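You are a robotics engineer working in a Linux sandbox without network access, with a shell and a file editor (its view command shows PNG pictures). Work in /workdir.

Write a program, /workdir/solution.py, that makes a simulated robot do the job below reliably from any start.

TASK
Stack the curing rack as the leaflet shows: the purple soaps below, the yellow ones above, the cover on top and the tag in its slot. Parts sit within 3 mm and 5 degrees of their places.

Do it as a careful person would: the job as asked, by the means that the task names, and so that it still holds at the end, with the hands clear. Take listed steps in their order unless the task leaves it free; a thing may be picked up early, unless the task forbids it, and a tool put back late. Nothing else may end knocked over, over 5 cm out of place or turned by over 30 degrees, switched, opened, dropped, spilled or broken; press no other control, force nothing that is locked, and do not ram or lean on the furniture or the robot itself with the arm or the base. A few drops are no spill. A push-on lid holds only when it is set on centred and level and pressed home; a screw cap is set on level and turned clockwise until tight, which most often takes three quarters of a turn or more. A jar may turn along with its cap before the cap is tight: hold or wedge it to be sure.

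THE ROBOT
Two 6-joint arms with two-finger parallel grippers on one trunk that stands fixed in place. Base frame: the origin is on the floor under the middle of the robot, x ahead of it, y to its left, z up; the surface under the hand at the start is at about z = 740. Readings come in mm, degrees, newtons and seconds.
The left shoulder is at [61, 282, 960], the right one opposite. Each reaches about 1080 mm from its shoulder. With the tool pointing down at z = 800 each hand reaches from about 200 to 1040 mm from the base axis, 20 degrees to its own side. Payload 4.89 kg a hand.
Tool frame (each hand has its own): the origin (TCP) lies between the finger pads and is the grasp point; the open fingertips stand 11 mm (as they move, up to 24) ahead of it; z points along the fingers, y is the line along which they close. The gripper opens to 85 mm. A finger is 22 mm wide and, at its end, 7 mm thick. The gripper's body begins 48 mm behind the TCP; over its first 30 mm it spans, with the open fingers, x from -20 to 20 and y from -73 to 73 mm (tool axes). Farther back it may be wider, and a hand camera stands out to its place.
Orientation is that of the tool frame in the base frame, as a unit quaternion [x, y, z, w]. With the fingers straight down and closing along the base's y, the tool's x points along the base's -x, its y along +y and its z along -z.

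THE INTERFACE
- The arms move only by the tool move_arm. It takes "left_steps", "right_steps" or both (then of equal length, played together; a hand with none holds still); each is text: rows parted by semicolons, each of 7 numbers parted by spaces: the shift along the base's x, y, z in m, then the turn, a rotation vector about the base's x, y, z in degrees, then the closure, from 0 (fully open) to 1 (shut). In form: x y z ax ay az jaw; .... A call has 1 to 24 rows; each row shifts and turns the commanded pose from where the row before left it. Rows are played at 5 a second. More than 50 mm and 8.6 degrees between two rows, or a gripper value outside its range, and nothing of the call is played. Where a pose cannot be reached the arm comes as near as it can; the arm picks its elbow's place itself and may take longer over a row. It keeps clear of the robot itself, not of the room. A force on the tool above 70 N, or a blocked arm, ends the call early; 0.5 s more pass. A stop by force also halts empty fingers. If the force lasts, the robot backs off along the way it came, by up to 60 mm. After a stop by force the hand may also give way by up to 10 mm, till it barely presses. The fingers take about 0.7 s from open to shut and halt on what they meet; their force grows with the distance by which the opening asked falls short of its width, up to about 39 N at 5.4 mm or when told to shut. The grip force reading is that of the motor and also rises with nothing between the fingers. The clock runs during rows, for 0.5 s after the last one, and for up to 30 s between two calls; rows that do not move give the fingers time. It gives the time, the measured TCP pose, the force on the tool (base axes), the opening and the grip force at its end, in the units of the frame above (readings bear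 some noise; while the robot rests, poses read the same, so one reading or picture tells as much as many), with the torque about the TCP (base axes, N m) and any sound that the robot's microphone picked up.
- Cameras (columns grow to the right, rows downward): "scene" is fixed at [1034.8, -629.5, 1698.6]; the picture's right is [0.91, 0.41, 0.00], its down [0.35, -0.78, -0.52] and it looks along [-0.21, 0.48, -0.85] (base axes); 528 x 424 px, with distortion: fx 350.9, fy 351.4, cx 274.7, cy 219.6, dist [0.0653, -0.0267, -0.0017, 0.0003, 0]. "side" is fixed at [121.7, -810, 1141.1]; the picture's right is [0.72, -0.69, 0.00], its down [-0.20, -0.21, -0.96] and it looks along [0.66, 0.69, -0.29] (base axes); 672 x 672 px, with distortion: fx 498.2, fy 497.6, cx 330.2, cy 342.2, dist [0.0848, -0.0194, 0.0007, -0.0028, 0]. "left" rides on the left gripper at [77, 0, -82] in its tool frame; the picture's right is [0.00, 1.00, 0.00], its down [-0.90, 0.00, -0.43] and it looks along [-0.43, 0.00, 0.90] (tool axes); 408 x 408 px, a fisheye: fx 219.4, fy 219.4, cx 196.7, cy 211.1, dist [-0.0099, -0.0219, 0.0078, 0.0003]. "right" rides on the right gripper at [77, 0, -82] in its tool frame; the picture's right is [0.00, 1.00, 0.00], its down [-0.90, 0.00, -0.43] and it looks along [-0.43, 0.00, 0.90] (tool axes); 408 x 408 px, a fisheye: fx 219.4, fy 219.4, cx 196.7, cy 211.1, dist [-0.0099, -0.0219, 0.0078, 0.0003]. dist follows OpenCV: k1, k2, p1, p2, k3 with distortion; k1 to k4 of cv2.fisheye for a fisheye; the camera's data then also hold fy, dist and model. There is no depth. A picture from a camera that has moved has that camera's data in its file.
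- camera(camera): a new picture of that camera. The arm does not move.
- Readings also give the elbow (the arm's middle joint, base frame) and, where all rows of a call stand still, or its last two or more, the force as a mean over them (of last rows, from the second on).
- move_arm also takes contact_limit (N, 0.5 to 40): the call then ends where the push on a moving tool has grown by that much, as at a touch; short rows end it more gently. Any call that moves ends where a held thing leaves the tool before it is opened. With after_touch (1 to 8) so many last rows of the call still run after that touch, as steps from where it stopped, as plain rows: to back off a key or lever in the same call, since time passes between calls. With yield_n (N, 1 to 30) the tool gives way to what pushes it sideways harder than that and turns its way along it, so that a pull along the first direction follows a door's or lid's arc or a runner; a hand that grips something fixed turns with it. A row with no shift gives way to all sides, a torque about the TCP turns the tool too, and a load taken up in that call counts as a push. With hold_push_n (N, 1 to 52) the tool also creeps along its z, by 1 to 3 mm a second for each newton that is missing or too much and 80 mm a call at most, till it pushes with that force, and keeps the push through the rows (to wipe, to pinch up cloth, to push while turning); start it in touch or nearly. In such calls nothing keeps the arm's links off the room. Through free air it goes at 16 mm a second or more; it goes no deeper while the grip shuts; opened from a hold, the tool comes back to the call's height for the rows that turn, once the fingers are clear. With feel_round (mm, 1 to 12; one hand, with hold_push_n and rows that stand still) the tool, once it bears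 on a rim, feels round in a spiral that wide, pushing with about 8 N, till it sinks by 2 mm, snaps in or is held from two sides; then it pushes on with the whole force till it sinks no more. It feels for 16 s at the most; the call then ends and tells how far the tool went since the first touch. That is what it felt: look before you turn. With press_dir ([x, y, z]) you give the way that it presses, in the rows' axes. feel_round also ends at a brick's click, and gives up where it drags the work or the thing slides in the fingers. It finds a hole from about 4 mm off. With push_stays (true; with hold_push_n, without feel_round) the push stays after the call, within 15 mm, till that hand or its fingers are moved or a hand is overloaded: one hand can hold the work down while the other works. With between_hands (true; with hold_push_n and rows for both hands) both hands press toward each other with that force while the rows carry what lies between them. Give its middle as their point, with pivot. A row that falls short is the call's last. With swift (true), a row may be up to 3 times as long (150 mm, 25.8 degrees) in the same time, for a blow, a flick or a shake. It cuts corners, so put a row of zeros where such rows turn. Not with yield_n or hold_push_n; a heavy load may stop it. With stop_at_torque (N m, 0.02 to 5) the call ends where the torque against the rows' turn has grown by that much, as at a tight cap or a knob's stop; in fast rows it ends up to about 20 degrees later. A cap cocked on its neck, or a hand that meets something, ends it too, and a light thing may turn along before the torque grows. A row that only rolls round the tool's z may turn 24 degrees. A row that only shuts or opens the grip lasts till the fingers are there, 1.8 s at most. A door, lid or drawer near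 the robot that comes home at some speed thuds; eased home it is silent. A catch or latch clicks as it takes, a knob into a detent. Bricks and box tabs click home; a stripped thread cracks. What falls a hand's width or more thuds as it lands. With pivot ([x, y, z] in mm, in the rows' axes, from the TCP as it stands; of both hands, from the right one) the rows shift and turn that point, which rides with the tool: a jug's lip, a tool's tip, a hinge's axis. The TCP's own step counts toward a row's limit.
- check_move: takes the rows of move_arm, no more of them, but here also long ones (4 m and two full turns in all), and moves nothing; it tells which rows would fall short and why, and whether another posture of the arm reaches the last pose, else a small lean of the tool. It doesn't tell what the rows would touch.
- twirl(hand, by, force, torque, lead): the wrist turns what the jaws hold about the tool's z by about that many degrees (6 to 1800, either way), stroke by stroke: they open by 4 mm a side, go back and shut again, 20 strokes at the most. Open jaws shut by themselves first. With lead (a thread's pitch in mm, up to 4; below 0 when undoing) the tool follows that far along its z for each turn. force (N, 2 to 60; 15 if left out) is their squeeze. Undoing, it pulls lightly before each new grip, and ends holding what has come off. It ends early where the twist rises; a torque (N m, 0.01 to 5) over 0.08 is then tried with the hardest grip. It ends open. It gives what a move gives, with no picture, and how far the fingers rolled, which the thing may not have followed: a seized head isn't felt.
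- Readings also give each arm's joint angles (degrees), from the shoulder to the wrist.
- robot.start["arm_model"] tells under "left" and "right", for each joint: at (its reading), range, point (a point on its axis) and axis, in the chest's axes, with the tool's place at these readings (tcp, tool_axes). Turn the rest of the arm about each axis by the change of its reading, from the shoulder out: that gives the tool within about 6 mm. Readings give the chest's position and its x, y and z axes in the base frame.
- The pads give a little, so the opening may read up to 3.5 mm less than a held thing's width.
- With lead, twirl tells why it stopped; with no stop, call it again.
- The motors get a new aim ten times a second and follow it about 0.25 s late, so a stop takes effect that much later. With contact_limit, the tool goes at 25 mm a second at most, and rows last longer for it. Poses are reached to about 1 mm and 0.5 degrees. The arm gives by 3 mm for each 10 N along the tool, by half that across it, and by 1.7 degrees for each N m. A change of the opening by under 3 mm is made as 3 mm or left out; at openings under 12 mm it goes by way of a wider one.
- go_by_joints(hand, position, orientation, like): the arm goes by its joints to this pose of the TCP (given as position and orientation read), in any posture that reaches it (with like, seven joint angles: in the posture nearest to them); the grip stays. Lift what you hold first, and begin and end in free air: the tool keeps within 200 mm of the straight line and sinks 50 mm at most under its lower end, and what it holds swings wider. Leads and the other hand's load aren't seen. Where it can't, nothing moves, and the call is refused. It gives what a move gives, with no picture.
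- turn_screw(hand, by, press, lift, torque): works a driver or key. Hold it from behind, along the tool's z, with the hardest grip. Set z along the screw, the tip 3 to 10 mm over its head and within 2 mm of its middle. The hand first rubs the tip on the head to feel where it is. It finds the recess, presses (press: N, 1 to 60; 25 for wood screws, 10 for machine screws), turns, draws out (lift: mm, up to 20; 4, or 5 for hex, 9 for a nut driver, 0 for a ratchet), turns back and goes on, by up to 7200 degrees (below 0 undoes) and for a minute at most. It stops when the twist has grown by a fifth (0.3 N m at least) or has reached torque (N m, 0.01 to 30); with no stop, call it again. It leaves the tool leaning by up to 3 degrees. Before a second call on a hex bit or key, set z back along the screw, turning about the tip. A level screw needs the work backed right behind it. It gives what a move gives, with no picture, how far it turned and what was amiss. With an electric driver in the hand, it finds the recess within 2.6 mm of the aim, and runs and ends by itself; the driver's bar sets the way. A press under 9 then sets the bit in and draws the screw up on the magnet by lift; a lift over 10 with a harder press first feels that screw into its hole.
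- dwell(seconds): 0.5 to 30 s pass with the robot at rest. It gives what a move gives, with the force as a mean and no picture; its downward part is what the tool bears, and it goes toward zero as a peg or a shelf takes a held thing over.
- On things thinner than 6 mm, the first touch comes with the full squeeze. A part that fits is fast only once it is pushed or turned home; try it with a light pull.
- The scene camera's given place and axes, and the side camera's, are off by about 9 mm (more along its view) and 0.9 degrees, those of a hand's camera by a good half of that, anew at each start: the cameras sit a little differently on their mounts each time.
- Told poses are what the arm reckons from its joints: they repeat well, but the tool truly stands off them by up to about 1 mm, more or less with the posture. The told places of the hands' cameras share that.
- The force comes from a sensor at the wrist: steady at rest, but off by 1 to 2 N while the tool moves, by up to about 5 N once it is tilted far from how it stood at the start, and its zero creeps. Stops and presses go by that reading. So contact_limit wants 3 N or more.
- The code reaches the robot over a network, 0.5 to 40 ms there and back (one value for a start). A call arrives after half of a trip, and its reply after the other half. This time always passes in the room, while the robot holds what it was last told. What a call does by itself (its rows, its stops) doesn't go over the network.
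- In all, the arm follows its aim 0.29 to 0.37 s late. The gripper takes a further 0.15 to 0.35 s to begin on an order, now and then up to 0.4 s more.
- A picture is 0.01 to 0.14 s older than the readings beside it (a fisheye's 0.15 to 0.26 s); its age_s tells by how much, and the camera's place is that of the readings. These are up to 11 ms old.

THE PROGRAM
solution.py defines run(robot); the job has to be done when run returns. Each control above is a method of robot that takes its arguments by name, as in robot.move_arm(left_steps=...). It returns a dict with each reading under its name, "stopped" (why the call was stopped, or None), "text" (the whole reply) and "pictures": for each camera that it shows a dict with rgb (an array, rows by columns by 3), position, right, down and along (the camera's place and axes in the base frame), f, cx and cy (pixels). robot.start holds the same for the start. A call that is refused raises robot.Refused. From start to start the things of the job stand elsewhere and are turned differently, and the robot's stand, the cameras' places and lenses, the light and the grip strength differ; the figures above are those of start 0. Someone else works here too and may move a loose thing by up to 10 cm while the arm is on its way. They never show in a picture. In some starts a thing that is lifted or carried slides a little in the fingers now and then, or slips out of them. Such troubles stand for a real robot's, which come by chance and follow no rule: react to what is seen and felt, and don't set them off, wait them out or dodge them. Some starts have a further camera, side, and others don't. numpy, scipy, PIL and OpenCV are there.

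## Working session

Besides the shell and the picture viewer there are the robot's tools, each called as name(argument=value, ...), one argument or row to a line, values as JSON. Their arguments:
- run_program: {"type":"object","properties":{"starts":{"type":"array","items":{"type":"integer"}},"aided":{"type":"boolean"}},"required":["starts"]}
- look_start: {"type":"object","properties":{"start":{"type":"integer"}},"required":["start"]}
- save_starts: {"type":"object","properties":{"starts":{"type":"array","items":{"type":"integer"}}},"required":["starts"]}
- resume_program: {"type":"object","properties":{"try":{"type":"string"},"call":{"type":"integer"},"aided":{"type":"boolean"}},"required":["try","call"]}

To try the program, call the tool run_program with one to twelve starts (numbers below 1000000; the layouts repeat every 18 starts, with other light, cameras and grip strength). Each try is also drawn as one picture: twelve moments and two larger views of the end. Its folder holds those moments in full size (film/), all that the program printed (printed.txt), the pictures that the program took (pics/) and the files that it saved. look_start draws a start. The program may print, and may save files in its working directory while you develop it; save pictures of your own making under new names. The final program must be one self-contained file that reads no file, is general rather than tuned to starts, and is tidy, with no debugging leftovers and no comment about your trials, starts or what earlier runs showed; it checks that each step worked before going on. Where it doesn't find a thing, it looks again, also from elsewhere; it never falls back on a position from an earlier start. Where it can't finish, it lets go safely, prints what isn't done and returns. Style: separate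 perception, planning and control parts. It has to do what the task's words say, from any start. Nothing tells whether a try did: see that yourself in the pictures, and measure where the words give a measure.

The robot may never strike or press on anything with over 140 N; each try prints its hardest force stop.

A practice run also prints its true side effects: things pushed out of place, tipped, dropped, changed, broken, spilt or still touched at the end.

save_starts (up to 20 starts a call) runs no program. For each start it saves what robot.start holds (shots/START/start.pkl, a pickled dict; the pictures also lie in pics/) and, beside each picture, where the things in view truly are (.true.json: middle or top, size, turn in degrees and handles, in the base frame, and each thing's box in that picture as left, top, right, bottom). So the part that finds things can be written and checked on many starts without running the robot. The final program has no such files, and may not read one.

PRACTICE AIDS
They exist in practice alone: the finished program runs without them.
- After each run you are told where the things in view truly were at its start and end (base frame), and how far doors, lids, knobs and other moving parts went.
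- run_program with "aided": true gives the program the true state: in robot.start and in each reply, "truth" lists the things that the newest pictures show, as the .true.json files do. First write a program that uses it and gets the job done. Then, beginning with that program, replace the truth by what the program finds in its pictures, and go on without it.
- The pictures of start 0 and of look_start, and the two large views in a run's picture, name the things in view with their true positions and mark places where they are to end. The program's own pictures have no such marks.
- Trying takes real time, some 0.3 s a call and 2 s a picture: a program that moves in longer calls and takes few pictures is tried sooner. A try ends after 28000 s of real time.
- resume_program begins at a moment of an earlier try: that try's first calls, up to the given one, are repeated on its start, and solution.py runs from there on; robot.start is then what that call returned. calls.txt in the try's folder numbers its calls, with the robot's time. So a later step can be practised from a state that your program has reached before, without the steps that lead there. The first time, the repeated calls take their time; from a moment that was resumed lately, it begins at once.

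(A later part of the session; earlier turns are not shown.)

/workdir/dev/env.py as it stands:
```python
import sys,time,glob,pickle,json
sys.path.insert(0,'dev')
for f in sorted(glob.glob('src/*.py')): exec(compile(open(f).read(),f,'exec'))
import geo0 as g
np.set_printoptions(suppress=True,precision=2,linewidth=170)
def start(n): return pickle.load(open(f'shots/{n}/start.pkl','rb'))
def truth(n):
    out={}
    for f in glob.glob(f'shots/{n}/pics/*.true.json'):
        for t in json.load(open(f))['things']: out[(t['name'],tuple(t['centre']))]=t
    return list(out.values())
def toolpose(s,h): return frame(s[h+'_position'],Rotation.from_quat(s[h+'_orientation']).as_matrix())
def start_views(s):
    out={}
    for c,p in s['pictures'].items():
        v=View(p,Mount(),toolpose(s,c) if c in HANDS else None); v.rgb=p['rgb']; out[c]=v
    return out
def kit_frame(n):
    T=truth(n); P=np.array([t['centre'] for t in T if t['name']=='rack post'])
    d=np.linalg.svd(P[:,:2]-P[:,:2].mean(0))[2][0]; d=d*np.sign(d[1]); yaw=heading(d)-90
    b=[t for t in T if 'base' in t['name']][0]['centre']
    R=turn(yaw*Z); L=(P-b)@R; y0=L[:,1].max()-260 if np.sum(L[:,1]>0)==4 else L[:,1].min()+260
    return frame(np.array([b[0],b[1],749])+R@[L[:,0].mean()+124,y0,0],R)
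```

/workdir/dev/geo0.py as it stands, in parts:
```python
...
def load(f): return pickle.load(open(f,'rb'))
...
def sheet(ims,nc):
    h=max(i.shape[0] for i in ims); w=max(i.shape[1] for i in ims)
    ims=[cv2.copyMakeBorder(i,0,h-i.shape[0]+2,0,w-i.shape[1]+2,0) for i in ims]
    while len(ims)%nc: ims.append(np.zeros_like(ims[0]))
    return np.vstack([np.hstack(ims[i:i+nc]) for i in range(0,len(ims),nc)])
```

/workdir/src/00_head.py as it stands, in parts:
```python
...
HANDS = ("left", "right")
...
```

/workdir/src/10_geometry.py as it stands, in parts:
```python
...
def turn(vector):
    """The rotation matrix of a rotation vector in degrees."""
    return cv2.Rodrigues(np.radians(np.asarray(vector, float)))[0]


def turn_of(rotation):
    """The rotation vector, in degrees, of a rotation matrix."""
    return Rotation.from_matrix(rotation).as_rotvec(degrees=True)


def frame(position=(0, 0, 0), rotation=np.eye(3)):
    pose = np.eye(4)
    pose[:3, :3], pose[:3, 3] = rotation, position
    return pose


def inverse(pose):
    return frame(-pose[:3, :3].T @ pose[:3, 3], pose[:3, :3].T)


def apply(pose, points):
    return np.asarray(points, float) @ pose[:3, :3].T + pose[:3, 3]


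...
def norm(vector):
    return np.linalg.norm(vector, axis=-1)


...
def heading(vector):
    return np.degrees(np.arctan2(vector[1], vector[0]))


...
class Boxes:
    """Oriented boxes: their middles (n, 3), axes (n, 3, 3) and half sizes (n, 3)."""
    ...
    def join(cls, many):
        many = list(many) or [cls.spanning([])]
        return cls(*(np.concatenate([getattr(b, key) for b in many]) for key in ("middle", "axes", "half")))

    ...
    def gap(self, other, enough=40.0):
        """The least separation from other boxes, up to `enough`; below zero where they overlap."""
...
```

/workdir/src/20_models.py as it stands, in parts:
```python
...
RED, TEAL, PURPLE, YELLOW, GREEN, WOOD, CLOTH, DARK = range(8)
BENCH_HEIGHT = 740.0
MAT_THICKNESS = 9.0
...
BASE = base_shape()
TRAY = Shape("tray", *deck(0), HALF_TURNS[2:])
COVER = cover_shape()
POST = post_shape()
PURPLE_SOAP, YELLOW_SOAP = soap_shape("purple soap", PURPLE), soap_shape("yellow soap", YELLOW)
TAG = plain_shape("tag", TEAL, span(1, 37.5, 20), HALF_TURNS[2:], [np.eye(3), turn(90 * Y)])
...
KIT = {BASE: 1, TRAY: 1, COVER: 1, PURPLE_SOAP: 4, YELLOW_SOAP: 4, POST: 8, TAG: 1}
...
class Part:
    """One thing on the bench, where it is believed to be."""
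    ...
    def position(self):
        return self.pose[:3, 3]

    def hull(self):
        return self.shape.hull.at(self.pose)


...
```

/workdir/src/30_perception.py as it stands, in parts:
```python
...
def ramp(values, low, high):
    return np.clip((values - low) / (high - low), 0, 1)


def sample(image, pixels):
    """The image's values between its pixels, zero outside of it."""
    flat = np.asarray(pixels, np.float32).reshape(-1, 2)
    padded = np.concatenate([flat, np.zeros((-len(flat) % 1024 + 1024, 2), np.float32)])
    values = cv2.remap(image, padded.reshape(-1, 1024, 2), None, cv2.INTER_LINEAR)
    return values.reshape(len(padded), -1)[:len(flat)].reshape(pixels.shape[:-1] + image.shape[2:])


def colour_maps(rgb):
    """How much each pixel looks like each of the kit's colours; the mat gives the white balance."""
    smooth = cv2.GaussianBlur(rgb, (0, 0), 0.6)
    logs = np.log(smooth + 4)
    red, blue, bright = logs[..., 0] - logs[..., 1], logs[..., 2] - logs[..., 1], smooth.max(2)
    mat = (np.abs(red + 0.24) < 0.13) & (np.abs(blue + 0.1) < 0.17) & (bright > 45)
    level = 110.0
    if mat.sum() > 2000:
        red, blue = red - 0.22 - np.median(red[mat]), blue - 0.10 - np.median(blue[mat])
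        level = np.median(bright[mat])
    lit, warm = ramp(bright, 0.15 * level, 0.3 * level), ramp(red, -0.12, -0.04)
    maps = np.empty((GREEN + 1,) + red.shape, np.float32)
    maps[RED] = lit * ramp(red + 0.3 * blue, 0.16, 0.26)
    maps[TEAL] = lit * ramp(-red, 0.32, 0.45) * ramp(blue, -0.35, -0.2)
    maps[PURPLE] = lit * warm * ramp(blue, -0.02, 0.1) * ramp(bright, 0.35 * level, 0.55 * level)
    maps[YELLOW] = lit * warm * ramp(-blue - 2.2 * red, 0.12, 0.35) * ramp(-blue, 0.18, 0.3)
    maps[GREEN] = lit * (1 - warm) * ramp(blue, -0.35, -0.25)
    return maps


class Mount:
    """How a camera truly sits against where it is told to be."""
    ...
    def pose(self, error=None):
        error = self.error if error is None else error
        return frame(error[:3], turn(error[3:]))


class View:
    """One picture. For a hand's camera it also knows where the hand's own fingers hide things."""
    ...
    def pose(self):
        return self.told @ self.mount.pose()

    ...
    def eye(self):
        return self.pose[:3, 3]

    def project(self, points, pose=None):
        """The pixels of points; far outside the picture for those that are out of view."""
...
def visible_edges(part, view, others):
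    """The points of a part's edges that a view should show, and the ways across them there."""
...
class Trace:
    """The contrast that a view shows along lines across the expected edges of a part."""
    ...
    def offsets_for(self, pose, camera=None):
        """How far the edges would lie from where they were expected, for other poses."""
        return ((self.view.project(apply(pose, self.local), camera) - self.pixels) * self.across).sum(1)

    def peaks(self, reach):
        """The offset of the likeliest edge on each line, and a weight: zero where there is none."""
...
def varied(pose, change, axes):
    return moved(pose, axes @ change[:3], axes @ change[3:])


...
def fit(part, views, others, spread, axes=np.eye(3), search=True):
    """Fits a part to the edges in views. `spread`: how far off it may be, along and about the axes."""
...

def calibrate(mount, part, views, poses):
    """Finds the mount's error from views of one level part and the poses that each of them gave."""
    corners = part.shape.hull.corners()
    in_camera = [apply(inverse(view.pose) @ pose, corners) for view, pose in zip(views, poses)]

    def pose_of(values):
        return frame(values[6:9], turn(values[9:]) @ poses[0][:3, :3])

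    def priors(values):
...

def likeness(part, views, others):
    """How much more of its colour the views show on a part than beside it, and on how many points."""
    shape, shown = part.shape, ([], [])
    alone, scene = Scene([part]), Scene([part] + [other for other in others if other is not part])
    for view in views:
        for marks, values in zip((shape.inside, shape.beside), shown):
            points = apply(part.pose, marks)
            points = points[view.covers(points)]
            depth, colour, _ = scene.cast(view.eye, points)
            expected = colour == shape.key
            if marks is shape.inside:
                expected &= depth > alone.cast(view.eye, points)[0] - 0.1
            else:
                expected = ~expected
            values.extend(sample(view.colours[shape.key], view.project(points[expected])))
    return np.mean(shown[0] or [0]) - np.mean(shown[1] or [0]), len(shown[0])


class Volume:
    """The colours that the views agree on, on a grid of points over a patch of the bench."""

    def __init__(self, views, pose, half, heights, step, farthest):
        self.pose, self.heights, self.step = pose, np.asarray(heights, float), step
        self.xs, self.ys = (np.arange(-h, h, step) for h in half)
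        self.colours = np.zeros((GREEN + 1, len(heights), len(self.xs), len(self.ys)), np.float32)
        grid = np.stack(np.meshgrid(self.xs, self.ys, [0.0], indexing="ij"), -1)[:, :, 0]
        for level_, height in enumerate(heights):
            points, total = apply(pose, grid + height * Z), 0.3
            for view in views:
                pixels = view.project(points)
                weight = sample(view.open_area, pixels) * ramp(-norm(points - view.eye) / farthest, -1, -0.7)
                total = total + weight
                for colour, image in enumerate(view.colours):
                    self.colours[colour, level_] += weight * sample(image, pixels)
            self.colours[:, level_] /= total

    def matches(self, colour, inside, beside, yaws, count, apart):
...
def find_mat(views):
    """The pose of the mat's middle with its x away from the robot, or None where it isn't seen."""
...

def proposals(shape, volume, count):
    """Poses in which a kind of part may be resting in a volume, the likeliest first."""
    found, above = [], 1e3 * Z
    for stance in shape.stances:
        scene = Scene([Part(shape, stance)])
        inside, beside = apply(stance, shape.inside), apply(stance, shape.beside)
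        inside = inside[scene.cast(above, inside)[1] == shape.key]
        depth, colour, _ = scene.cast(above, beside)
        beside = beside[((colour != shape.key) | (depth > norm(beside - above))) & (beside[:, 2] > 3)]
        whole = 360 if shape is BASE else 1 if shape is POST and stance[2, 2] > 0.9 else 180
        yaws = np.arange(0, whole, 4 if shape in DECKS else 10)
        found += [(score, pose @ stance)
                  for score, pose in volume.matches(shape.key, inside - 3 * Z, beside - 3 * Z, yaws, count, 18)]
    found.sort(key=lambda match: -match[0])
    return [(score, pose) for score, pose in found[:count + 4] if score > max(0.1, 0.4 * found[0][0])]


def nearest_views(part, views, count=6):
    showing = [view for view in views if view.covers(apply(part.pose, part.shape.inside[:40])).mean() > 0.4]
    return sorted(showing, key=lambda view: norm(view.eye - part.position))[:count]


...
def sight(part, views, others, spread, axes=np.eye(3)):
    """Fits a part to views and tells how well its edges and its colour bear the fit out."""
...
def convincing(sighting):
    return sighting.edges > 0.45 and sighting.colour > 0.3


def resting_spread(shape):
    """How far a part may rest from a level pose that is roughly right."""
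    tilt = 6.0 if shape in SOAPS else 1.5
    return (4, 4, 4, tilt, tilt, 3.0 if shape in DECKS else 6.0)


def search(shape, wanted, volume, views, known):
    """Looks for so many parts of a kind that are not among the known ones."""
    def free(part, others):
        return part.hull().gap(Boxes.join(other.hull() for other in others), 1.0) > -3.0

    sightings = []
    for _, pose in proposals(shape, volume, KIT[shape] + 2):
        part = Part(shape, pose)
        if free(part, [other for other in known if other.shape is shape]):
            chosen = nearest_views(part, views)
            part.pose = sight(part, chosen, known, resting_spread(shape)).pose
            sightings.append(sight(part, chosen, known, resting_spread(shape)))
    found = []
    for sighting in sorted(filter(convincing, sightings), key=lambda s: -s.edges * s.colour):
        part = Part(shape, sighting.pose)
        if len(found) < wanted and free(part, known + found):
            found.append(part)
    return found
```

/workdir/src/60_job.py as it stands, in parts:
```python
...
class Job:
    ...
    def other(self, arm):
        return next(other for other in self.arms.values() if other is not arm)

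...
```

```bash
cd /workdir && cat >> dev/env.py <<'EOF'
def load_views(run,mounts=None,which=None):
    mounts=mounts or {h:Mount() for h in HANDS}; out=[]
    for f in sorted(glob.glob(f'runs/{run}/v*.pkl')):
        n=int(f[-7:-4])
        if which is not None and n not in which: continue
        d=pickle.load(open(f,'rb')); v=View(d['picture'],mounts[d['hand']],d['tool'],d['opening']); v.rgb=d['picture']['rgb']; v.hand=d['hand']; v.n=n; v.d=d; out.append(v)
    return out,mounts
def draw(v,parts,others=None,scale=2,gain=1.5,crop=None):
    im=cv2.resize(np.clip(v.rgb[...,::-1]*gain,0,255).astype(np.uint8),None,fx=scale,fy=scale,interpolation=cv2.INTER_CUBIC)
    for p in parts:
        loc,_=visible_edges(p,v,others if others is not None else parts)
        for u in v.project(apply(p.pose,loc)): cv2.circle(im,tuple(np.rint((u+.5)*scale-.5).astype(int)),0,(0,255,0),-1)
    if crop is not None:
        c=(v.project(crop[0][None])[0]*scale).astype(int); r=crop[1]*scale; im=cv2.copyMakeBorder(im,r,r,r,r,0)[c[1]:c[1]+2*r,c[0]:c[0]+2*r]
    return im
def compare(n,parts):
    errs=[]
    for t in truth(n%18):
        sh={'curing rack base':BASE,'rack post':POST,'fresh lavender soap':PURPLE_SOAP,'fresh lemongrass soap':YELLOW_SOAP}.get(t['name'])
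        if sh is None: continue
        c=[p for p in parts if p.shape is sh]
        if not c: errs.append((sh.name,None)); continue
        mid=lambda p: apply(p.pose,(-1,0,17)) if sh is BASE else p.position
        p=min(c,key=lambda p:norm(mid(p)-t['centre'])); errs.append((sh.name,mid(p)-t['centre']))
    return errs
EOF
cat > dev/t8.py <<'EOF'
exec(open('dev/env.py').read())
for n in map(int,sys.argv[1:]):
    t=time.time(); V,M=load_views(f'007_start{n}'); K=kit_frame(n); S=V[:12]
    mat=find_mat(S); d=inverse(K)@mat; print(n,'mat',d[:2,3],round(heading(d[:3,0]),1),round(time.time()-t,1))
    vol=Volume(S,mat@frame((60,0,0)),(330,620),np.arange(-6,97,6),3.0,650); print(' vol',round(time.time()-t,1))
    pr=proposals(BASE,vol,2); print(' base proposals',[(round(s,2),(inverse(K)@p)[:2,3].round(),round(heading((inverse(K)@p)[:3,0]))) for s,p in pr],round(time.time()-t,1))
    base=Part(BASE,pr[0][1])
    for h in HANDS:
        C=[v for v in V[12:] if v.hand==h]
        if not C: continue
        fits=[fit(base,[v],[],(6,6,4,.01,.01,2)) for v in C]; b=Part(BASE,base.pose)
        sh=calibrate(M[h],b,C,[f.pose for f in fits]); print(' cal',h,[round(f.share,2) for f in fits],round(sh,2),M[h].error,b.position,turn_of(b.pose[:3,:3]))
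    vol=Volume(V,mat@frame((60,0,0)),(330,620),np.arange(-6,97,6),3.0,650); known=[]
    for shape,k in KIT.items():
        f=search(shape,k,vol,V,known); known+=f; print('  ',shape.name,len(f),'/',k,round(time.time()-t,1),end=';')
    print()
    for p in known:
        s=sight(p,nearest_views(p,V),known,np.array(resting_spread(p.shape))/2); p.pose=s.pose; p.s=s
    print('  ',[(p.shape.name[:4],round(p.s.edges,2),round(float(p.s.colour),2)) for p in known])
    print('  ',[(a[:4],None if e is None else e.round(1).tolist()) for a,e in compare(n,known)])
    pickle.dump(dict(mat=mat,parts=[(p.shape.name,p.pose) for p in known],mounts={h:M[h].error for h in HANDS}),open(f'tmp/found{n}.pkl','wb'))
EOF
python3 dev/t8.py 0 2>&1 | sed 's/np.float..//g'
```

```text
0 mat [4.43 4.14] -0.5 1.4
 vol 3.3
 base proposals [((0.51), array([ 1., -4.]), -1), ((0.34), array([-197., -395.]), 55)] 3.7
 cal left [(0.81), (0.89), (0.88), (0.88), (0.86), (0.85)] 0.89 [-6.92 -3.36  2.84  0.26  1.72 -2.2 ] [798.48 -59.35 746.34] [-1.19  0.6   1.64]
 cal right [(0.89), (0.79), (0.88), (0.84), (0.81), (0.79)] 0.89 [-4.58 -1.13 -2.23 -0.24  0.1   0.96] [796.7  -58.63 748.06] [ 0.28  0.04 -1.37]
   base 1 / 1 11.1;   tray 0 / 1 13.1;   cover 0 / 1 14.7;   purple soap 0 / 4 16.1;   yellow soap 3 / 4 17.6;   post 6 / 8 19.4;   tag 0 / 1 19.6;
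   [('base', (0.54), 0.78), ('yell', (0.71), 0.83), ('yell', (0.62), 0.73), ('yell', (0.63), 0.72), ('post', (0.77), 0.91), ('post', (0.65), 0.84), ('post', (0.57), 0.88), ('post', (0.54), 0.84), ('post', (0.52), 0.88), ('post', (0.43), 0.57)]
   [('base', [-0.3, 1.2, -0.9]), ('purp', None), ('post', [-2.1, -4.0, -3.2]), ('purp', None), ('post', [-5.4, -1.5, -7.2]), ('purp', None), ('post', [-6.4, -56.5, -7.2]), ('purp', None), ('post', [-7.4, -111.5, -7.2]), ('yell', [-1.0, 0.2, -1.2]), ('post', [-0.7, 1.9, -1.8]), ('yell', [51.0, -91.8, -17.2]), ('post', [-0.2, 2.4, -1.3]), ('yell', [-1.2, 2.5, -1.7]), ('post', [-1.4, 3.0, -2.4]), ('yell', [-1.1, 2.6, -1.4])]
```

```bash
cd /workdir && python3 - <<'EOF'
p='src/30_perception.py'; s=open(p).read()
i=s.index("def calibrate("); j=s.index("def likeness(")
s=s[:i]+'''def calibrate(mount, part, views):
    """Finds the mount's error and the pose of a part that lies level on the mat from views of it."""
    level_ = frame((*part.position[:2], BENCH_HEIGHT + MAT_THICKNESS), turn(heading(part.pose[:3, 0]) * Z))
    mount.error = np.zeros(6)
    traces = []
    for view in views:
        alone = Part(part.shape, fit(Part(part.shape, level_), [view], [], (6, 6, 4, 0.7, 0.7, 2)).pose)
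        traces.append(Trace(alone, view, [], 3))
    seen, weight = (np.concatenate(v) for v in zip(*(trace.peaks(1.5) for trace in traces)))
    worth = np.concatenate([np.full(len(trace.local), 40 / max(len(trace.local), 300)) for trace in traces])
    spread = np.array([5, 5, 5, 0.5, 0.5, 0.5, 30, 30, 0.8, 0.15, 0.15, 5])

    def misses(values):
        camera, pose = mount.pose(values[:6]), varied(level_, values[6:], np.eye(3))
        return np.concatenate([trace.offsets_for(pose, trace.view.told @ camera) for trace in traces]) - seen

    values = np.zeros(12)
    for tolerance in (10.0, 5.0, 3.0, 2.0, 1.5, 1.5):
        miss = misses(values)
        slopes = np.column_stack([misses(values + step) - miss for step in 0.01 * np.eye(12)]) / 0.01
        trust = worth * weight / (1 + (miss / tolerance) ** 2) ** 2
        values -= np.linalg.solve(slopes.T * trust @ slopes + np.diag(spread ** -2),
                                  slopes.T @ (trust * miss) + values / spread ** 2)
    mount.error, part.pose = values[:6], varied(level_, values[6:], np.eye(3))
    return np.mean((np.abs(misses(values)) < 1.0) & (weight > 0.1))


'''+s[j:]
open(p,'w').write(s)
p='dev/t8.py'; s=open(p).read()
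i=s.index("        C=[v for"); j=s.index("    vol=Volume(V,")
s=s[:i]+'''        C=nearest_views(base,[v for v in V if v.hand==h],10)
        if not C: continue
        b=Part(BASE,base.pose)
        sh=calibrate(M[h],b,C); print(' cal',h,len(C),round(sh,2),M[h].error,b.position,turn_of(b.pose[:3,:3]))
        print('     ',[(lambda f:(f.pose[:3,3]-b.position).round(1).tolist())(fit(b,[v],[],(3,3,3,.01,.01,1))) for v in C])
'''+s[j:]
open(p,'w').write(s)
EOF
python3 dev/t8.py 0 1 2>&1 | sed 's/np.float..//g'
```

```text
0 mat [4.43 4.14] -0.5 1.5
 vol 3.4
 base proposals [((0.51), array([ 1., -4.]), -1), ((0.34), array([-197., -395.]), 55)] 3.8
 cal left 10 0.9 [-4.09 -2.51  0.25  0.16 -0.07  0.21] [797.02 -58.37 748.6 ] [ 0.05 -0.02 -0.94]
      [[-0.1, 0.0, 0.0], [0.0, 0.3, 0.1], [0.3, -0.1, 0.2], [0.2, -0.1, 0.2], [-0.0, 0.1, -0.2], [-0.3, -0.0, -0.2], [-0.1, -0.2, -0.2], [-0.1, -0.0, 0.4], [0.0, -0.1, 0.1], [0.0, -0.1, 0.2]]
 cal right 10 0.89 [-4.66 -0.52 -2.54 -0.19  0.28  0.61] [796.5  -58.73 748.69] [-0.01 -0.   -1.05]
      [[0.0, 0.1, -0.1], [0.1, 0.1, -0.3], [-0.1, -0.1, 0.2], [0.2, -0.2, -0.1], [0.0, 0.2, 0.1], [-0.1, 0.1, 0.2], [0.0, -0.2, -0.0], [-0.5, -0.1, 0.5], [0.0, 0.4, 0.2], [0.1, 0.3, -0.2]]
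   base 1 / 1 12.7;   tray 1 / 1 14.3;   cover 1 / 1 16.0;   purple soap 4 / 4 17.6;   yellow soap 4 / 4 19.3;   post 8 / 8 21.4;   tag 0 / 1 21.6;
   [('base', (0.8), 0.91), ('tray', (0.84), 0.87), ('cove', (0.81), 0.97), ('purp', (0.74), 0.91), ('purp', (0.8), 0.92), ('purp', (0.74), 0.9), ('purp', (0.71), 0.9), ('yell', (0.82), 0.84), ('yell', (0.7), 0.83), ('yell', (0.79), 0.79), ('yell', (0.74), 0.72), ('post', (0.78), 0.94), ('post', (0.8), 0.97), ('post', (0.77), 0.91), ('post', (0.74), 0.95), ('post', (0.78), 0.91), ('post', (0.82), 0.95), ('post', (0.75), 0.94), ('post', (0.78), 0.94)]
   [('base', [-0.4, 1.5, -0.2]), ('purp', [-0.4, 2.0, -1.1]), ('post', [0.3, 1.4, -0.6]), ('purp', [-0.5, 1.3, -0.9]), ('post', [-0.1, 1.7, -0.6]), ('purp', [-0.5, 2.1, -0.6]), ('post', [0.3, 1.1, -0.4]), ('purp', [-0.1, 1.7, -0.9]), ('post', [0.7, 1.7, -0.6]), ('yell', [-0.2, 0.7, -1.1]), ('post', [0.2, 1.2, -0.8]), ('yell', [-0.8, 0.9, -1.2]), ('post', [0.1, 1.2, -0.6]), ('yell', [-0.7, 1.7, -1.4]), ('post', [-0.5, 2.0, -0.9]), ('yell', [-0.2, 2.1, -0.9])]
1 mat [-6.  3.] 3.0 1.5
 vol 3.5
 base proposals [((0.52), array([3., 1.]), -1), ((0.34), array([  2., -44.]), -1)] 3.8
 cal left 10 0.91 [ 2.54 -0.06 -7.17 -0.07 -0.35 -0.44] [855.05 -64.94 748.76] [ 0.03 -0.01 -0.01]
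      [[0.1, -0.1, 0.3], [0.1, 0.0, 0.1], [-0.0, -0.1, 0.0], [-0.1, 0.0, 0.2], [-0.1, 0.4, 0.2], [-0.0, 0.3, -0.1], [0.2, -0.8, -0.3], [0.2, 0.5, -0.0], [-0.3, -0.2, 0.3], [-0.5, 0.5, 0.6]]
 cal right 10 0.91 [ 5.21  4.56  2.98 -0.24 -0.31 -0.13] [853.82 -66.04 748.45] [-0.02  0.03 -0.  ]
      [[0.1, -0.2, 0.1], [-0.2, 0.1, -0.0], [0.0, -0.0, 0.3], [0.1, -0.1, -0.2], [0.1, -0.2, -0.1], [0.1, 0.2, 0.1], [-0.2, -0.0, 0.2], [-0.4, 0.1, 0.5], [0.2, 0.6, -0.4], [0.3, 0.4, -0.9]]
   base 1 / 1 12.8;   tray 1 / 1 14.3;   cover 1 / 1 16.0;   purple soap 4 / 4 17.6;   yellow soap 2 / 4 19.2;   post 8 / 8 21.2;   tag 0 / 1 21.4;
   [('base', (0.78), 0.89), ('tray', (0.85), 0.84), ('cove', (0.82), 0.98), ('purp', (0.8), 0.9), ('purp', (0.75), 0.92), ('purp', (0.67), 0.87), ('purp', (0.69), 0.9), ('yell', (0.81), 0.72), ('yell', (0.75), 0.76), ('post', (0.79), 0.96), ('post', (0.78), 0.96), ('post', (0.76), 0.94), ('post', (0.74), 0.95), ('post', (0.78), 0.9), ('post', (0.75), 0.94), ('post', (0.79), 0.94), ('post', (0.79), 0.92)]
   [('base', [-1.1, -1.1, -0.7]), ('purp', [-0.1, -0.1, -1.2]), ('post', [-0.2, 0.4, -0.3]), ('purp', [-0.4, -0.2, -1.3]), ('post', [0.1, 1.1, -1.1]), ('purp', [-0.3, 0.0, -0.9]), ('post', [-0.1, 0.7, -0.2]), ('purp', [-0.3, -0.5, -1.2]), ('post', [-0.1, -0.5, -0.5]), ('yell', [-1.9, -120.5, -0.4]), ('post', [-1.1, -1.5, -1.0]), ('yell', [-1.1, -0.6, -1.0]), ('post', [-0.8, -1.1, -0.1]), ('yell', [-1.9, -0.5, -0.4]), ('post', [-0.7, -0.9, -0.5]), ('yell', [15.1, -52.5, 15.6])]
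```

```bash
cd /workdir && cat >> dev/env.py <<'EOF'
def found(n):
    d=pickle.load(open(f'tmp/found{n}.pkl','rb')); M={h:Mount() for h in HANDS}
    for h in HANDS: M[h].error=d['mounts'][h]
    S={s.name:s for s in KIT}
    return d['mat'],[Part(S[a],p) for a,p in d['parts']],M
EOF
cat > dev/t9.py <<'EOF'
exec(open('dev/env.py').read())
n=1; mat,parts,M=found(n); V,_=load_views(f'007_start{n}',M); K=kit_frame(n)
vol=Volume(V,mat@frame((60,0,0)),(330,620),np.arange(-6,97,6),3.0,650)
for sh in (TAG,YELLOW_SOAP):
    for s,p in proposals(sh,vol,KIT[sh]+2):
        q=Part(sh,p); g1=sight(q,nearest_views(q,V),parts,resting_spread(sh)); print(sh.name,round(s,2),p[:3,3],p[2,:3],round(heading(p[:3,0])),'->',g1.pose[:3,3],round(g1.edges,2),round(g1.colour,2))
ims=[]
pal=np.array([(0,0,255),(255,255,0),(255,0,180),(0,255,255),(60,120,60)],float)
for v,c in ((V[5],(730,-65,770)),(V[12],(730,-65,770)),(V[8],(810,-310,770)),(V[10],(810,-310,770))):
    ims.append(draw(v,parts,scale=3,crop=(np.array(c,float),50)))
    v.rgb=np.einsum('khw,kc->hwc',v.colours,pal)[...,::-1]/1.5; ims.append(draw(v,[],scale=3,crop=(np.array(c,float),50)))
cv2.imwrite('tmp/a.png',g.sheet(ims[::2]+ims[1::2],4))
EOF
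python3 dev/t9.py
```

```text
yellow soap 0.38 [ 720.78 -443.18  762.  ] [0. 1. 0.] 153 -> [ 718.9  -440.71  760.92] 0.76 0.83
yellow soap 0.35 [ 819.02 -368.94  778.  ] [0. 0. 1.] 3 -> [ 816.37 -365.63  777.35] 0.78 0.78
yellow soap 0.32 [ 739.06 -448.23  762.  ] [0. 1. 0.] 93 -> [ 729.88 -456.34  753.62] 0.35 0.33
yellow soap 0.32 [ 745.21 -450.91  789.  ] [-1.  0.  0.] 73 -> [ 743.79 -455.41  787.21] 0.2 0.62
yellow soap 0.31 [ 800.89 -366.88  789.  ] [-1.  0.  0.] 173 -> [ 806.57 -363.38  785.14] 0.34 0.58
yellow soap 0.3 [ 712.42 -455.64  778.  ] [0. 0. 1.] 153 -> [ 710.54 -455.15  776.74] 0.3 0.62
yellow soap 0.3 [ 800.28 -297.82  778.  ] [0. 0. 1.] 3 -> [ 797.5  -301.9   785.23] 0.34 0.51
yellow soap 0.3 [ 717.47 -437.35  778.  ] [0. 0. 1.] 3 -> [ 717.41 -441.33  782.18] 0.28 0.68
yellow soap 0.28 [ 822.96 -386.76  778.  ] [0. 0. 1.] 13 -> [ 818.56 -377.91  771.84] 0.32 0.36
yellow soap 0.28 [ 780.09 -313.9   789.  ] [-1.  0.  0.] 103 -> [ 778.45 -316.76  788.  ] 0.38 0.67
```

View /workdir/tmp/a.png

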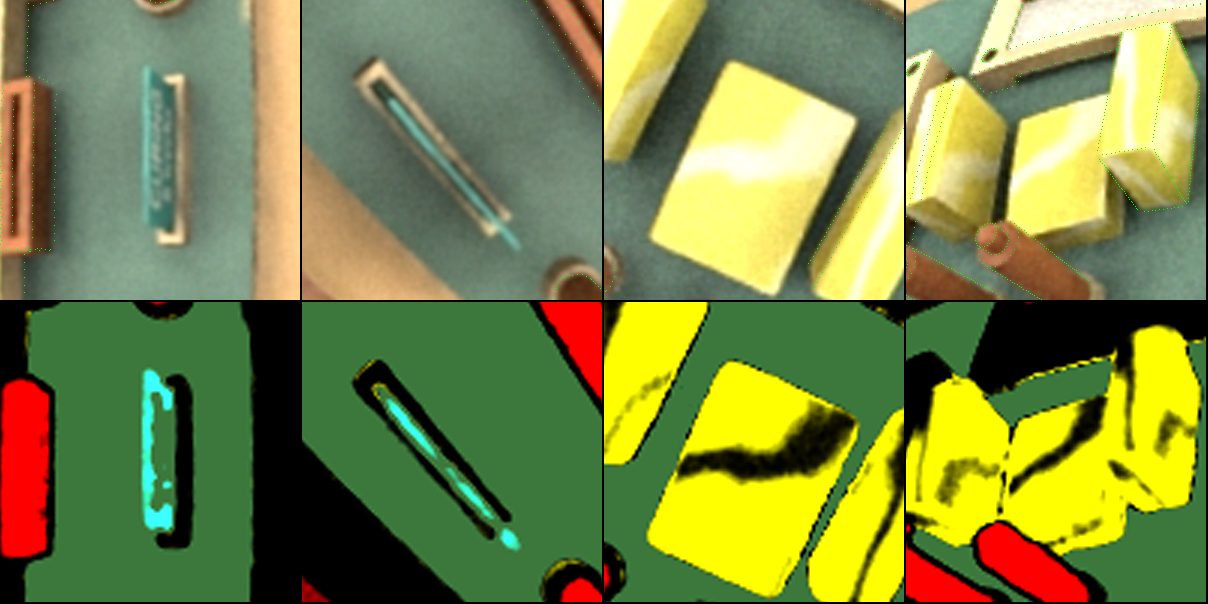

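```bash
cd /workdir && python3 - <<'EOF'
p='src/30_perception.py'; s=open(p).read()
s=s.replace('''    maps[TEAL] = lit * ramp(-red, 0.32, 0.45) * ramp(blue, -0.35, -0.2)
''','''    teal = lit * ramp(-red, 0.3, 0.42) * ramp(blue, -0.35, -0.2)
    maps[TEAL] = cv2.morphologyEx(teal, cv2.MORPH_CLOSE, np.ones((9, 9)))
''').replace("maps[GREEN] = lit * (1 - warm) * ramp(blue, -0.35, -0.25)","maps[GREEN] = lit * (1 - warm) * ramp(blue, -0.35, -0.25) * (1 - maps[TEAL])")
s=s.replace('''            points, total = apply(pose, grid + height * Z), 0.3
''','''            points, total, empty = apply(pose, grid + height * Z), 0.3, 0.0
''').replace('''                for colour, image in enumerate(view.colours):
                    self.colours[colour, level_] += weight * sample(image, pixels)
            self.colours[:, level_] /= total
''','''                shown = np.array([weight * sample(image, pixels) for image in view.colours])
                self.colours[:, level_] += shown
                empty = np.maximum(empty, shown[GREEN])
            self.colours[:, level_] /= total
            self.colours[[RED, PURPLE, YELLOW], level_] *= 1 - 0.8 * empty
''').replace('''"""The colours that the views agree on, on a grid of points over a patch of the bench."""''','''"""The colours that views agree on, on a grid over the bench. Where one sees the mat, there is air."""''')
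s=s.replace("def proposals(shape, volume, count):","def proposals(shape, volume):").replace("yaws, count, 18)]","yaws, 30, 10)]")
s=s.replace('''    return [(score, pose) for score, pose in found[:count + 4] if score > max(0.1, 0.4 * found[0][0])]''','''    return [pose for score, pose in found if score > max(0.04, 0.35 * found[0][0])]''')
i=s.index("    sightings = []\n"); 
s=s[:i]+'''    waiting, found = [Part(shape, pose) for pose in proposals(shape, volume)], []
    for _ in range(6):
        alike = [other for other in known + found if other.shape is shape]
        waiting = [part for part in waiting if free(part, alike, 8.0)]
        batch, waiting = waiting[:wanted + 2], waiting[wanted + 2:]
        sightings = []
        for part in batch:
            chosen = nearest_views(part, views)
            part.pose = sight(part, chosen, known + found, resting_spread(shape)).pose
            sightings.append(sight(part, chosen, known + found, resting_spread(shape)))
        for sighting in sorted(filter(convincing, sightings), key=lambda s: -s.edges * s.colour):
            part = Part(shape, sighting.pose)
            if len(found) < wanted and free(part, known + found, 3.0):
                found.append(part)
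        if len(found) == wanted:
            break
    return found


'''
s=s.replace('''    def free(part, others):
        return part.hull().gap(Boxes.join(other.hull() for other in others), 1.0) > -3.0''','''    def free(part, others, overlap):
        return part.hull().gap(Boxes.join(other.hull() for other in others), 1.0) > -overlap''')
s=s.replace("sighting.edges > 0.45 and","sighting.edges > 0.52 and")
open(p,'w').write(s)
p='dev/t8.py'; s=open(p).read()
i=s.index("    pr=proposals"); j=s.index("    for h in HANDS")
s=s[:i]+"    base=Part(BASE,proposals(BASE,vol)[0])\n"+s[j:]
s=s.replace("        print('     ',[(lambda","        0 and print('     ',[(lambda")
s=s.replace("print('  ',[(p.shape.name[:4],round(p.s.edges,2),round(float(p.s.colour),2)) for p in known])","print('  ',{sh.name[:4]:(round(min(p.s.edges for p in known if p.shape is sh),2),round(min(p.s.colour for p in known if p.shape is sh),2)) for sh in KIT if any(p.shape is sh for p in known)})")
s=s.replace("print('  ',[(a[:4],None if e is None else e.round(1).tolist()) for a,e in compare(n,known)])","E=np.array([e for a,e in compare(n,known) if e is not None]); print('   err',E.mean(0),np.abs(E-E.mean(0)).max(0),[(p.shape.name,(inverse(K)@p.pose)[:3,3].round(1),turn_of((inverse(K)@p.pose)[:3,:3]).round(1)) for p in known if p.shape in(TAG,TRAY,COVER)])")
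open(p,'w').write(s)
EOF
(python3 dev/t8.py 0 1 2 > tmp/o1 2>&1 &) ; python3 dev/t8.py 4 11 13 >tmp/o2 2>&1; sleep 5; cat tmp/o1 tmp/o2 | sed 's/np.float..//g;s/array//g' | grep -v "^ vol"
```

```text
0 mat [4.43 4.14] -0.5 1.5
 cal left 10 0.9 [-4.09 -2.52  0.25  0.15 -0.07  0.21] [797.03 -58.37 748.6 ] [ 0.05 -0.02 -0.95]
 cal right 10 0.89 [-4.66 -0.51 -2.54 -0.19  0.28  0.61] [796.5  -58.73 748.69] [-0.01 -0.   -1.05]
   base 1 / 1 14.7;   tray 1 / 1 16.8;   cover 1 / 1 19.3;   purple soap 4 / 4 23.3;   yellow soap 4 / 4 25.8;   post 8 / 8 28.6;   tag 1 / 1 29.7;
   {'base': ((0.8), (0.91)), 'tray': ((0.84), (0.87)), 'cove': ((0.81), (0.97)), 'purp': ((0.71), (0.9)), 'yell': ((0.7), (0.72)), 'post': ((0.73), (0.91)), 'tag': ((0.61), (0.29))}
   err [-0.17  1.51 -0.81] [0.84 0.81 0.64] [('tray', ([129.9, 293.8,   0.2]), ([ 0.2,  0.1, 12.1])), ('cover', ([ 140.7, -338.6,   -4.9]), ([ 2.2, -0.3, -2.7])), ('tag', ([-129.3,    1.7,   16.8]), ([-1.2, -1.4,  0.3]))]
1 mat [-6.  3.] 3.0 1.5
 cal left 10 0.91 [ 2.54 -0.06 -7.17 -0.07 -0.35 -0.44] [855.05 -64.94 748.76] [ 0.03 -0.01 -0.01]
 cal right 10 0.91 [ 5.21  4.56  2.98 -0.24 -0.31 -0.13] [853.82 -66.04 748.45] [-0.02  0.03 -0.  ]
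   base 1 / 1 14.1;   tray 1 / 1 16.2;   cover 1 / 1 18.4;   purple soap 4 / 4 20.3;   yellow soap 4 / 4 22.6;   post 8 / 8 25.6;   tag 1 / 1 26.6;
   {'base': ((0.78), (0.89)), 'tray': ((0.85), (0.84)), 'cove': ((0.82), (0.98)), 'purp': ((0.67), (0.87)), 'yell': ((0.73), (0.72)), 'post': ((0.74), (0.9)), 'tag': ((0.68), (0.24))}
   err [-0.66 -0.47 -0.76] [1.22 1.48 0.64] [('tray', ([103.7, 294.8,  -0.1]), ([  -0.1,    0. , -179.9])), ('cover', ([ 102.2, -295.7,   -0.7]), ([0. , 0.5, 0. ])), ('tag', ([-128.4,   -1. ,   19.6]), ([-1.2,  1.2,  0.3]))]
2 mat [4.12 1.67] 0.2 2.2
 cal left 10 0.86 [ 5.64  0.83  1.69 -0.05  0.16 -0.2 ] [589.18 473.94 748.66] [ 0.01  0.02 44.81]
   base 1 / 1 12.8;   tray 1 / 1 14.5;   cover 1 / 1 16.6;   purple soap 4 / 4 18.7;   yellow soap 4 / 4 22.2;   post 8 / 8 25.0;   tag 1 / 1 26.2;
   {'base': ((0.83), (0.89)), 'tray': ((0.81), (0.81)), 'cove': ((0.8), (0.96)), 'purp': ((0.71), (0.75)), 'yell': ((0.74), (0.48)), 'post': ((0.66), (0.82)), 'tag': ((0.59), (0.6))}
   err [ 0.16 -0.71 -1.02] [1.02 0.84 0.84] [('tray', ([129.7, 324.3,  -1.2]), ([-0.2, -0.2,  1.3])), ('cover', ([ 133.1, -295.9,   -0.8]), ([-0.3,  0.2, -3.9])), ('tag', ([-131.1,   -0.9,   21.3]), ([ 0.8,  0.2, -0.5]))]
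4 mat [4. 7.] -1.5 1.6
 cal left 10 0.9 [ 0.81 -0.15  6.06 -0.08  0.14 -0.19] [738.5  -20.93 748.92] [0.02 0.   8.15]
 cal right 10 0.86 [ 8.49  0.29  2.6   0.02  0.47 -0.83] [740.02 -19.81 748.54] [ 0.03 -0.02  8.2 ]
   base 1 / 1 14.0;   tray 1 / 1 16.2;   cover 1 / 1 18.5;   purple soap 4 / 4 22.3;   yellow soap 4 / 4 26.0;   post 8 / 8 28.8;   tag 1 / 1 29.9;
   {'base': ((0.59), (0.85)), 'tray': ((0.81), (0.81)), 'cove': ((0.75), (0.98)), 'purp': ((0.7), (0.9)), 'yell': ((0.7), (0.73)), 'post': ((0.62), (0.85)), 'tag': ((0.68), (0.37))}
   err [ 0.27  0.47 -0.88] [1.59 0.82 0.94] [('tray', ([165.9, 372.8,  -0.2]), ([ 0.2, -0.2, 34.1])), ('cover', ([ 127.1, -335.5,   -4.8]), ([ 2. , -0.6, -5.4])), ('tag', ([-130.5,    0.5,   21.1]), ([ 0.3,  2.3, -0. ]))]
11 mat [12. 11.] 0.0 1.5
 cal left 10 0.87 [ 2.78  0.63 12.6   0.42  0.13  0.04] [855.78  34.99 749.19] [-0.01 -0.04 -0.02]
 cal right 10 0.9 [-3.1   6.69 -6.66  0.02  0.21  0.57] [856.    33.68 748.42] [-0.02 -0.01 -0.06]
   base 1 / 1 14.5;   tray 1 / 1 17.0;   cover 1 / 1 19.4;   purple soap 4 / 4 21.4;   yellow soap 4 / 4 25.6;   post 8 / 8 28.5;   tag 1 / 1 29.6;
   {'base': ((0.79), (0.89)), 'tray': ((0.66), (0.74)), 'cove': ((0.84), (0.98)), 'purp': ((0.67), (0.89)), 'yell': ((0.75), (0.72)), 'post': ((0.68), (0.87)), 'tag': ((0.65), (0.37))}
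   err [ 0.53 -0.66 -0.91] [0.57 1.17 1.4 ] [('tray', ([181.4, 354.8,   0.1]), ([ 3.1,  2.9, 99.2])), ('cover', ([ 104.6, -296.3,   -0.7]), ([-0., -0., -0.])), ('tag', ([-128.4,    0.4,   19.6]), ([-0.9,  1.1,  0.1]))]
13 mat [3.58 6.77] 0.1 1.5
 cal left 10 0.91 [ 0.77 -0.5  -3.48  0.09  0.1  -0.11] [809.95  32.16 749.04] [-0.01 -0.03  1.34]
 cal right 10 0.91 [ 3.58  0.34 -4.25  0.18  0.28  0.12] [809.96  31.68 748.81] [-0.01 -0.04  1.44]
   base 1 / 1 14.8;   tray 1 / 1 16.9;   cover 1 / 1 21.8;   purple soap 4 / 4 24.0;   yellow soap 4 / 4 26.4;   post 8 / 8 28.7;   tag 1 / 1 29.3;
   {'base': ((0.87), (0.93)), 'tray': ((0.86), (0.89)), 'cove': ((0.79), (0.97)), 'purp': ((0.58), (0.88)), 'yell': ((0.74), (0.71)), 'post': ((0.71), (0.9)), 'tag': ((0.6), (0.48))}
   err [ 0.37 -1.33 -0.46] [0.9  1.25 1.53] [('tray', ([104.5, 293.9,  -0.1]), ([-0.1, -0.1, -0.1])), ('cover', ([ 103.1, -296.6,    0.9]), ([-0.4,  0.7, -0.1])), ('tag', ([-128.5,   -1. ,   21.9]), ([ 0. , -0.2,  0.1]))]
```

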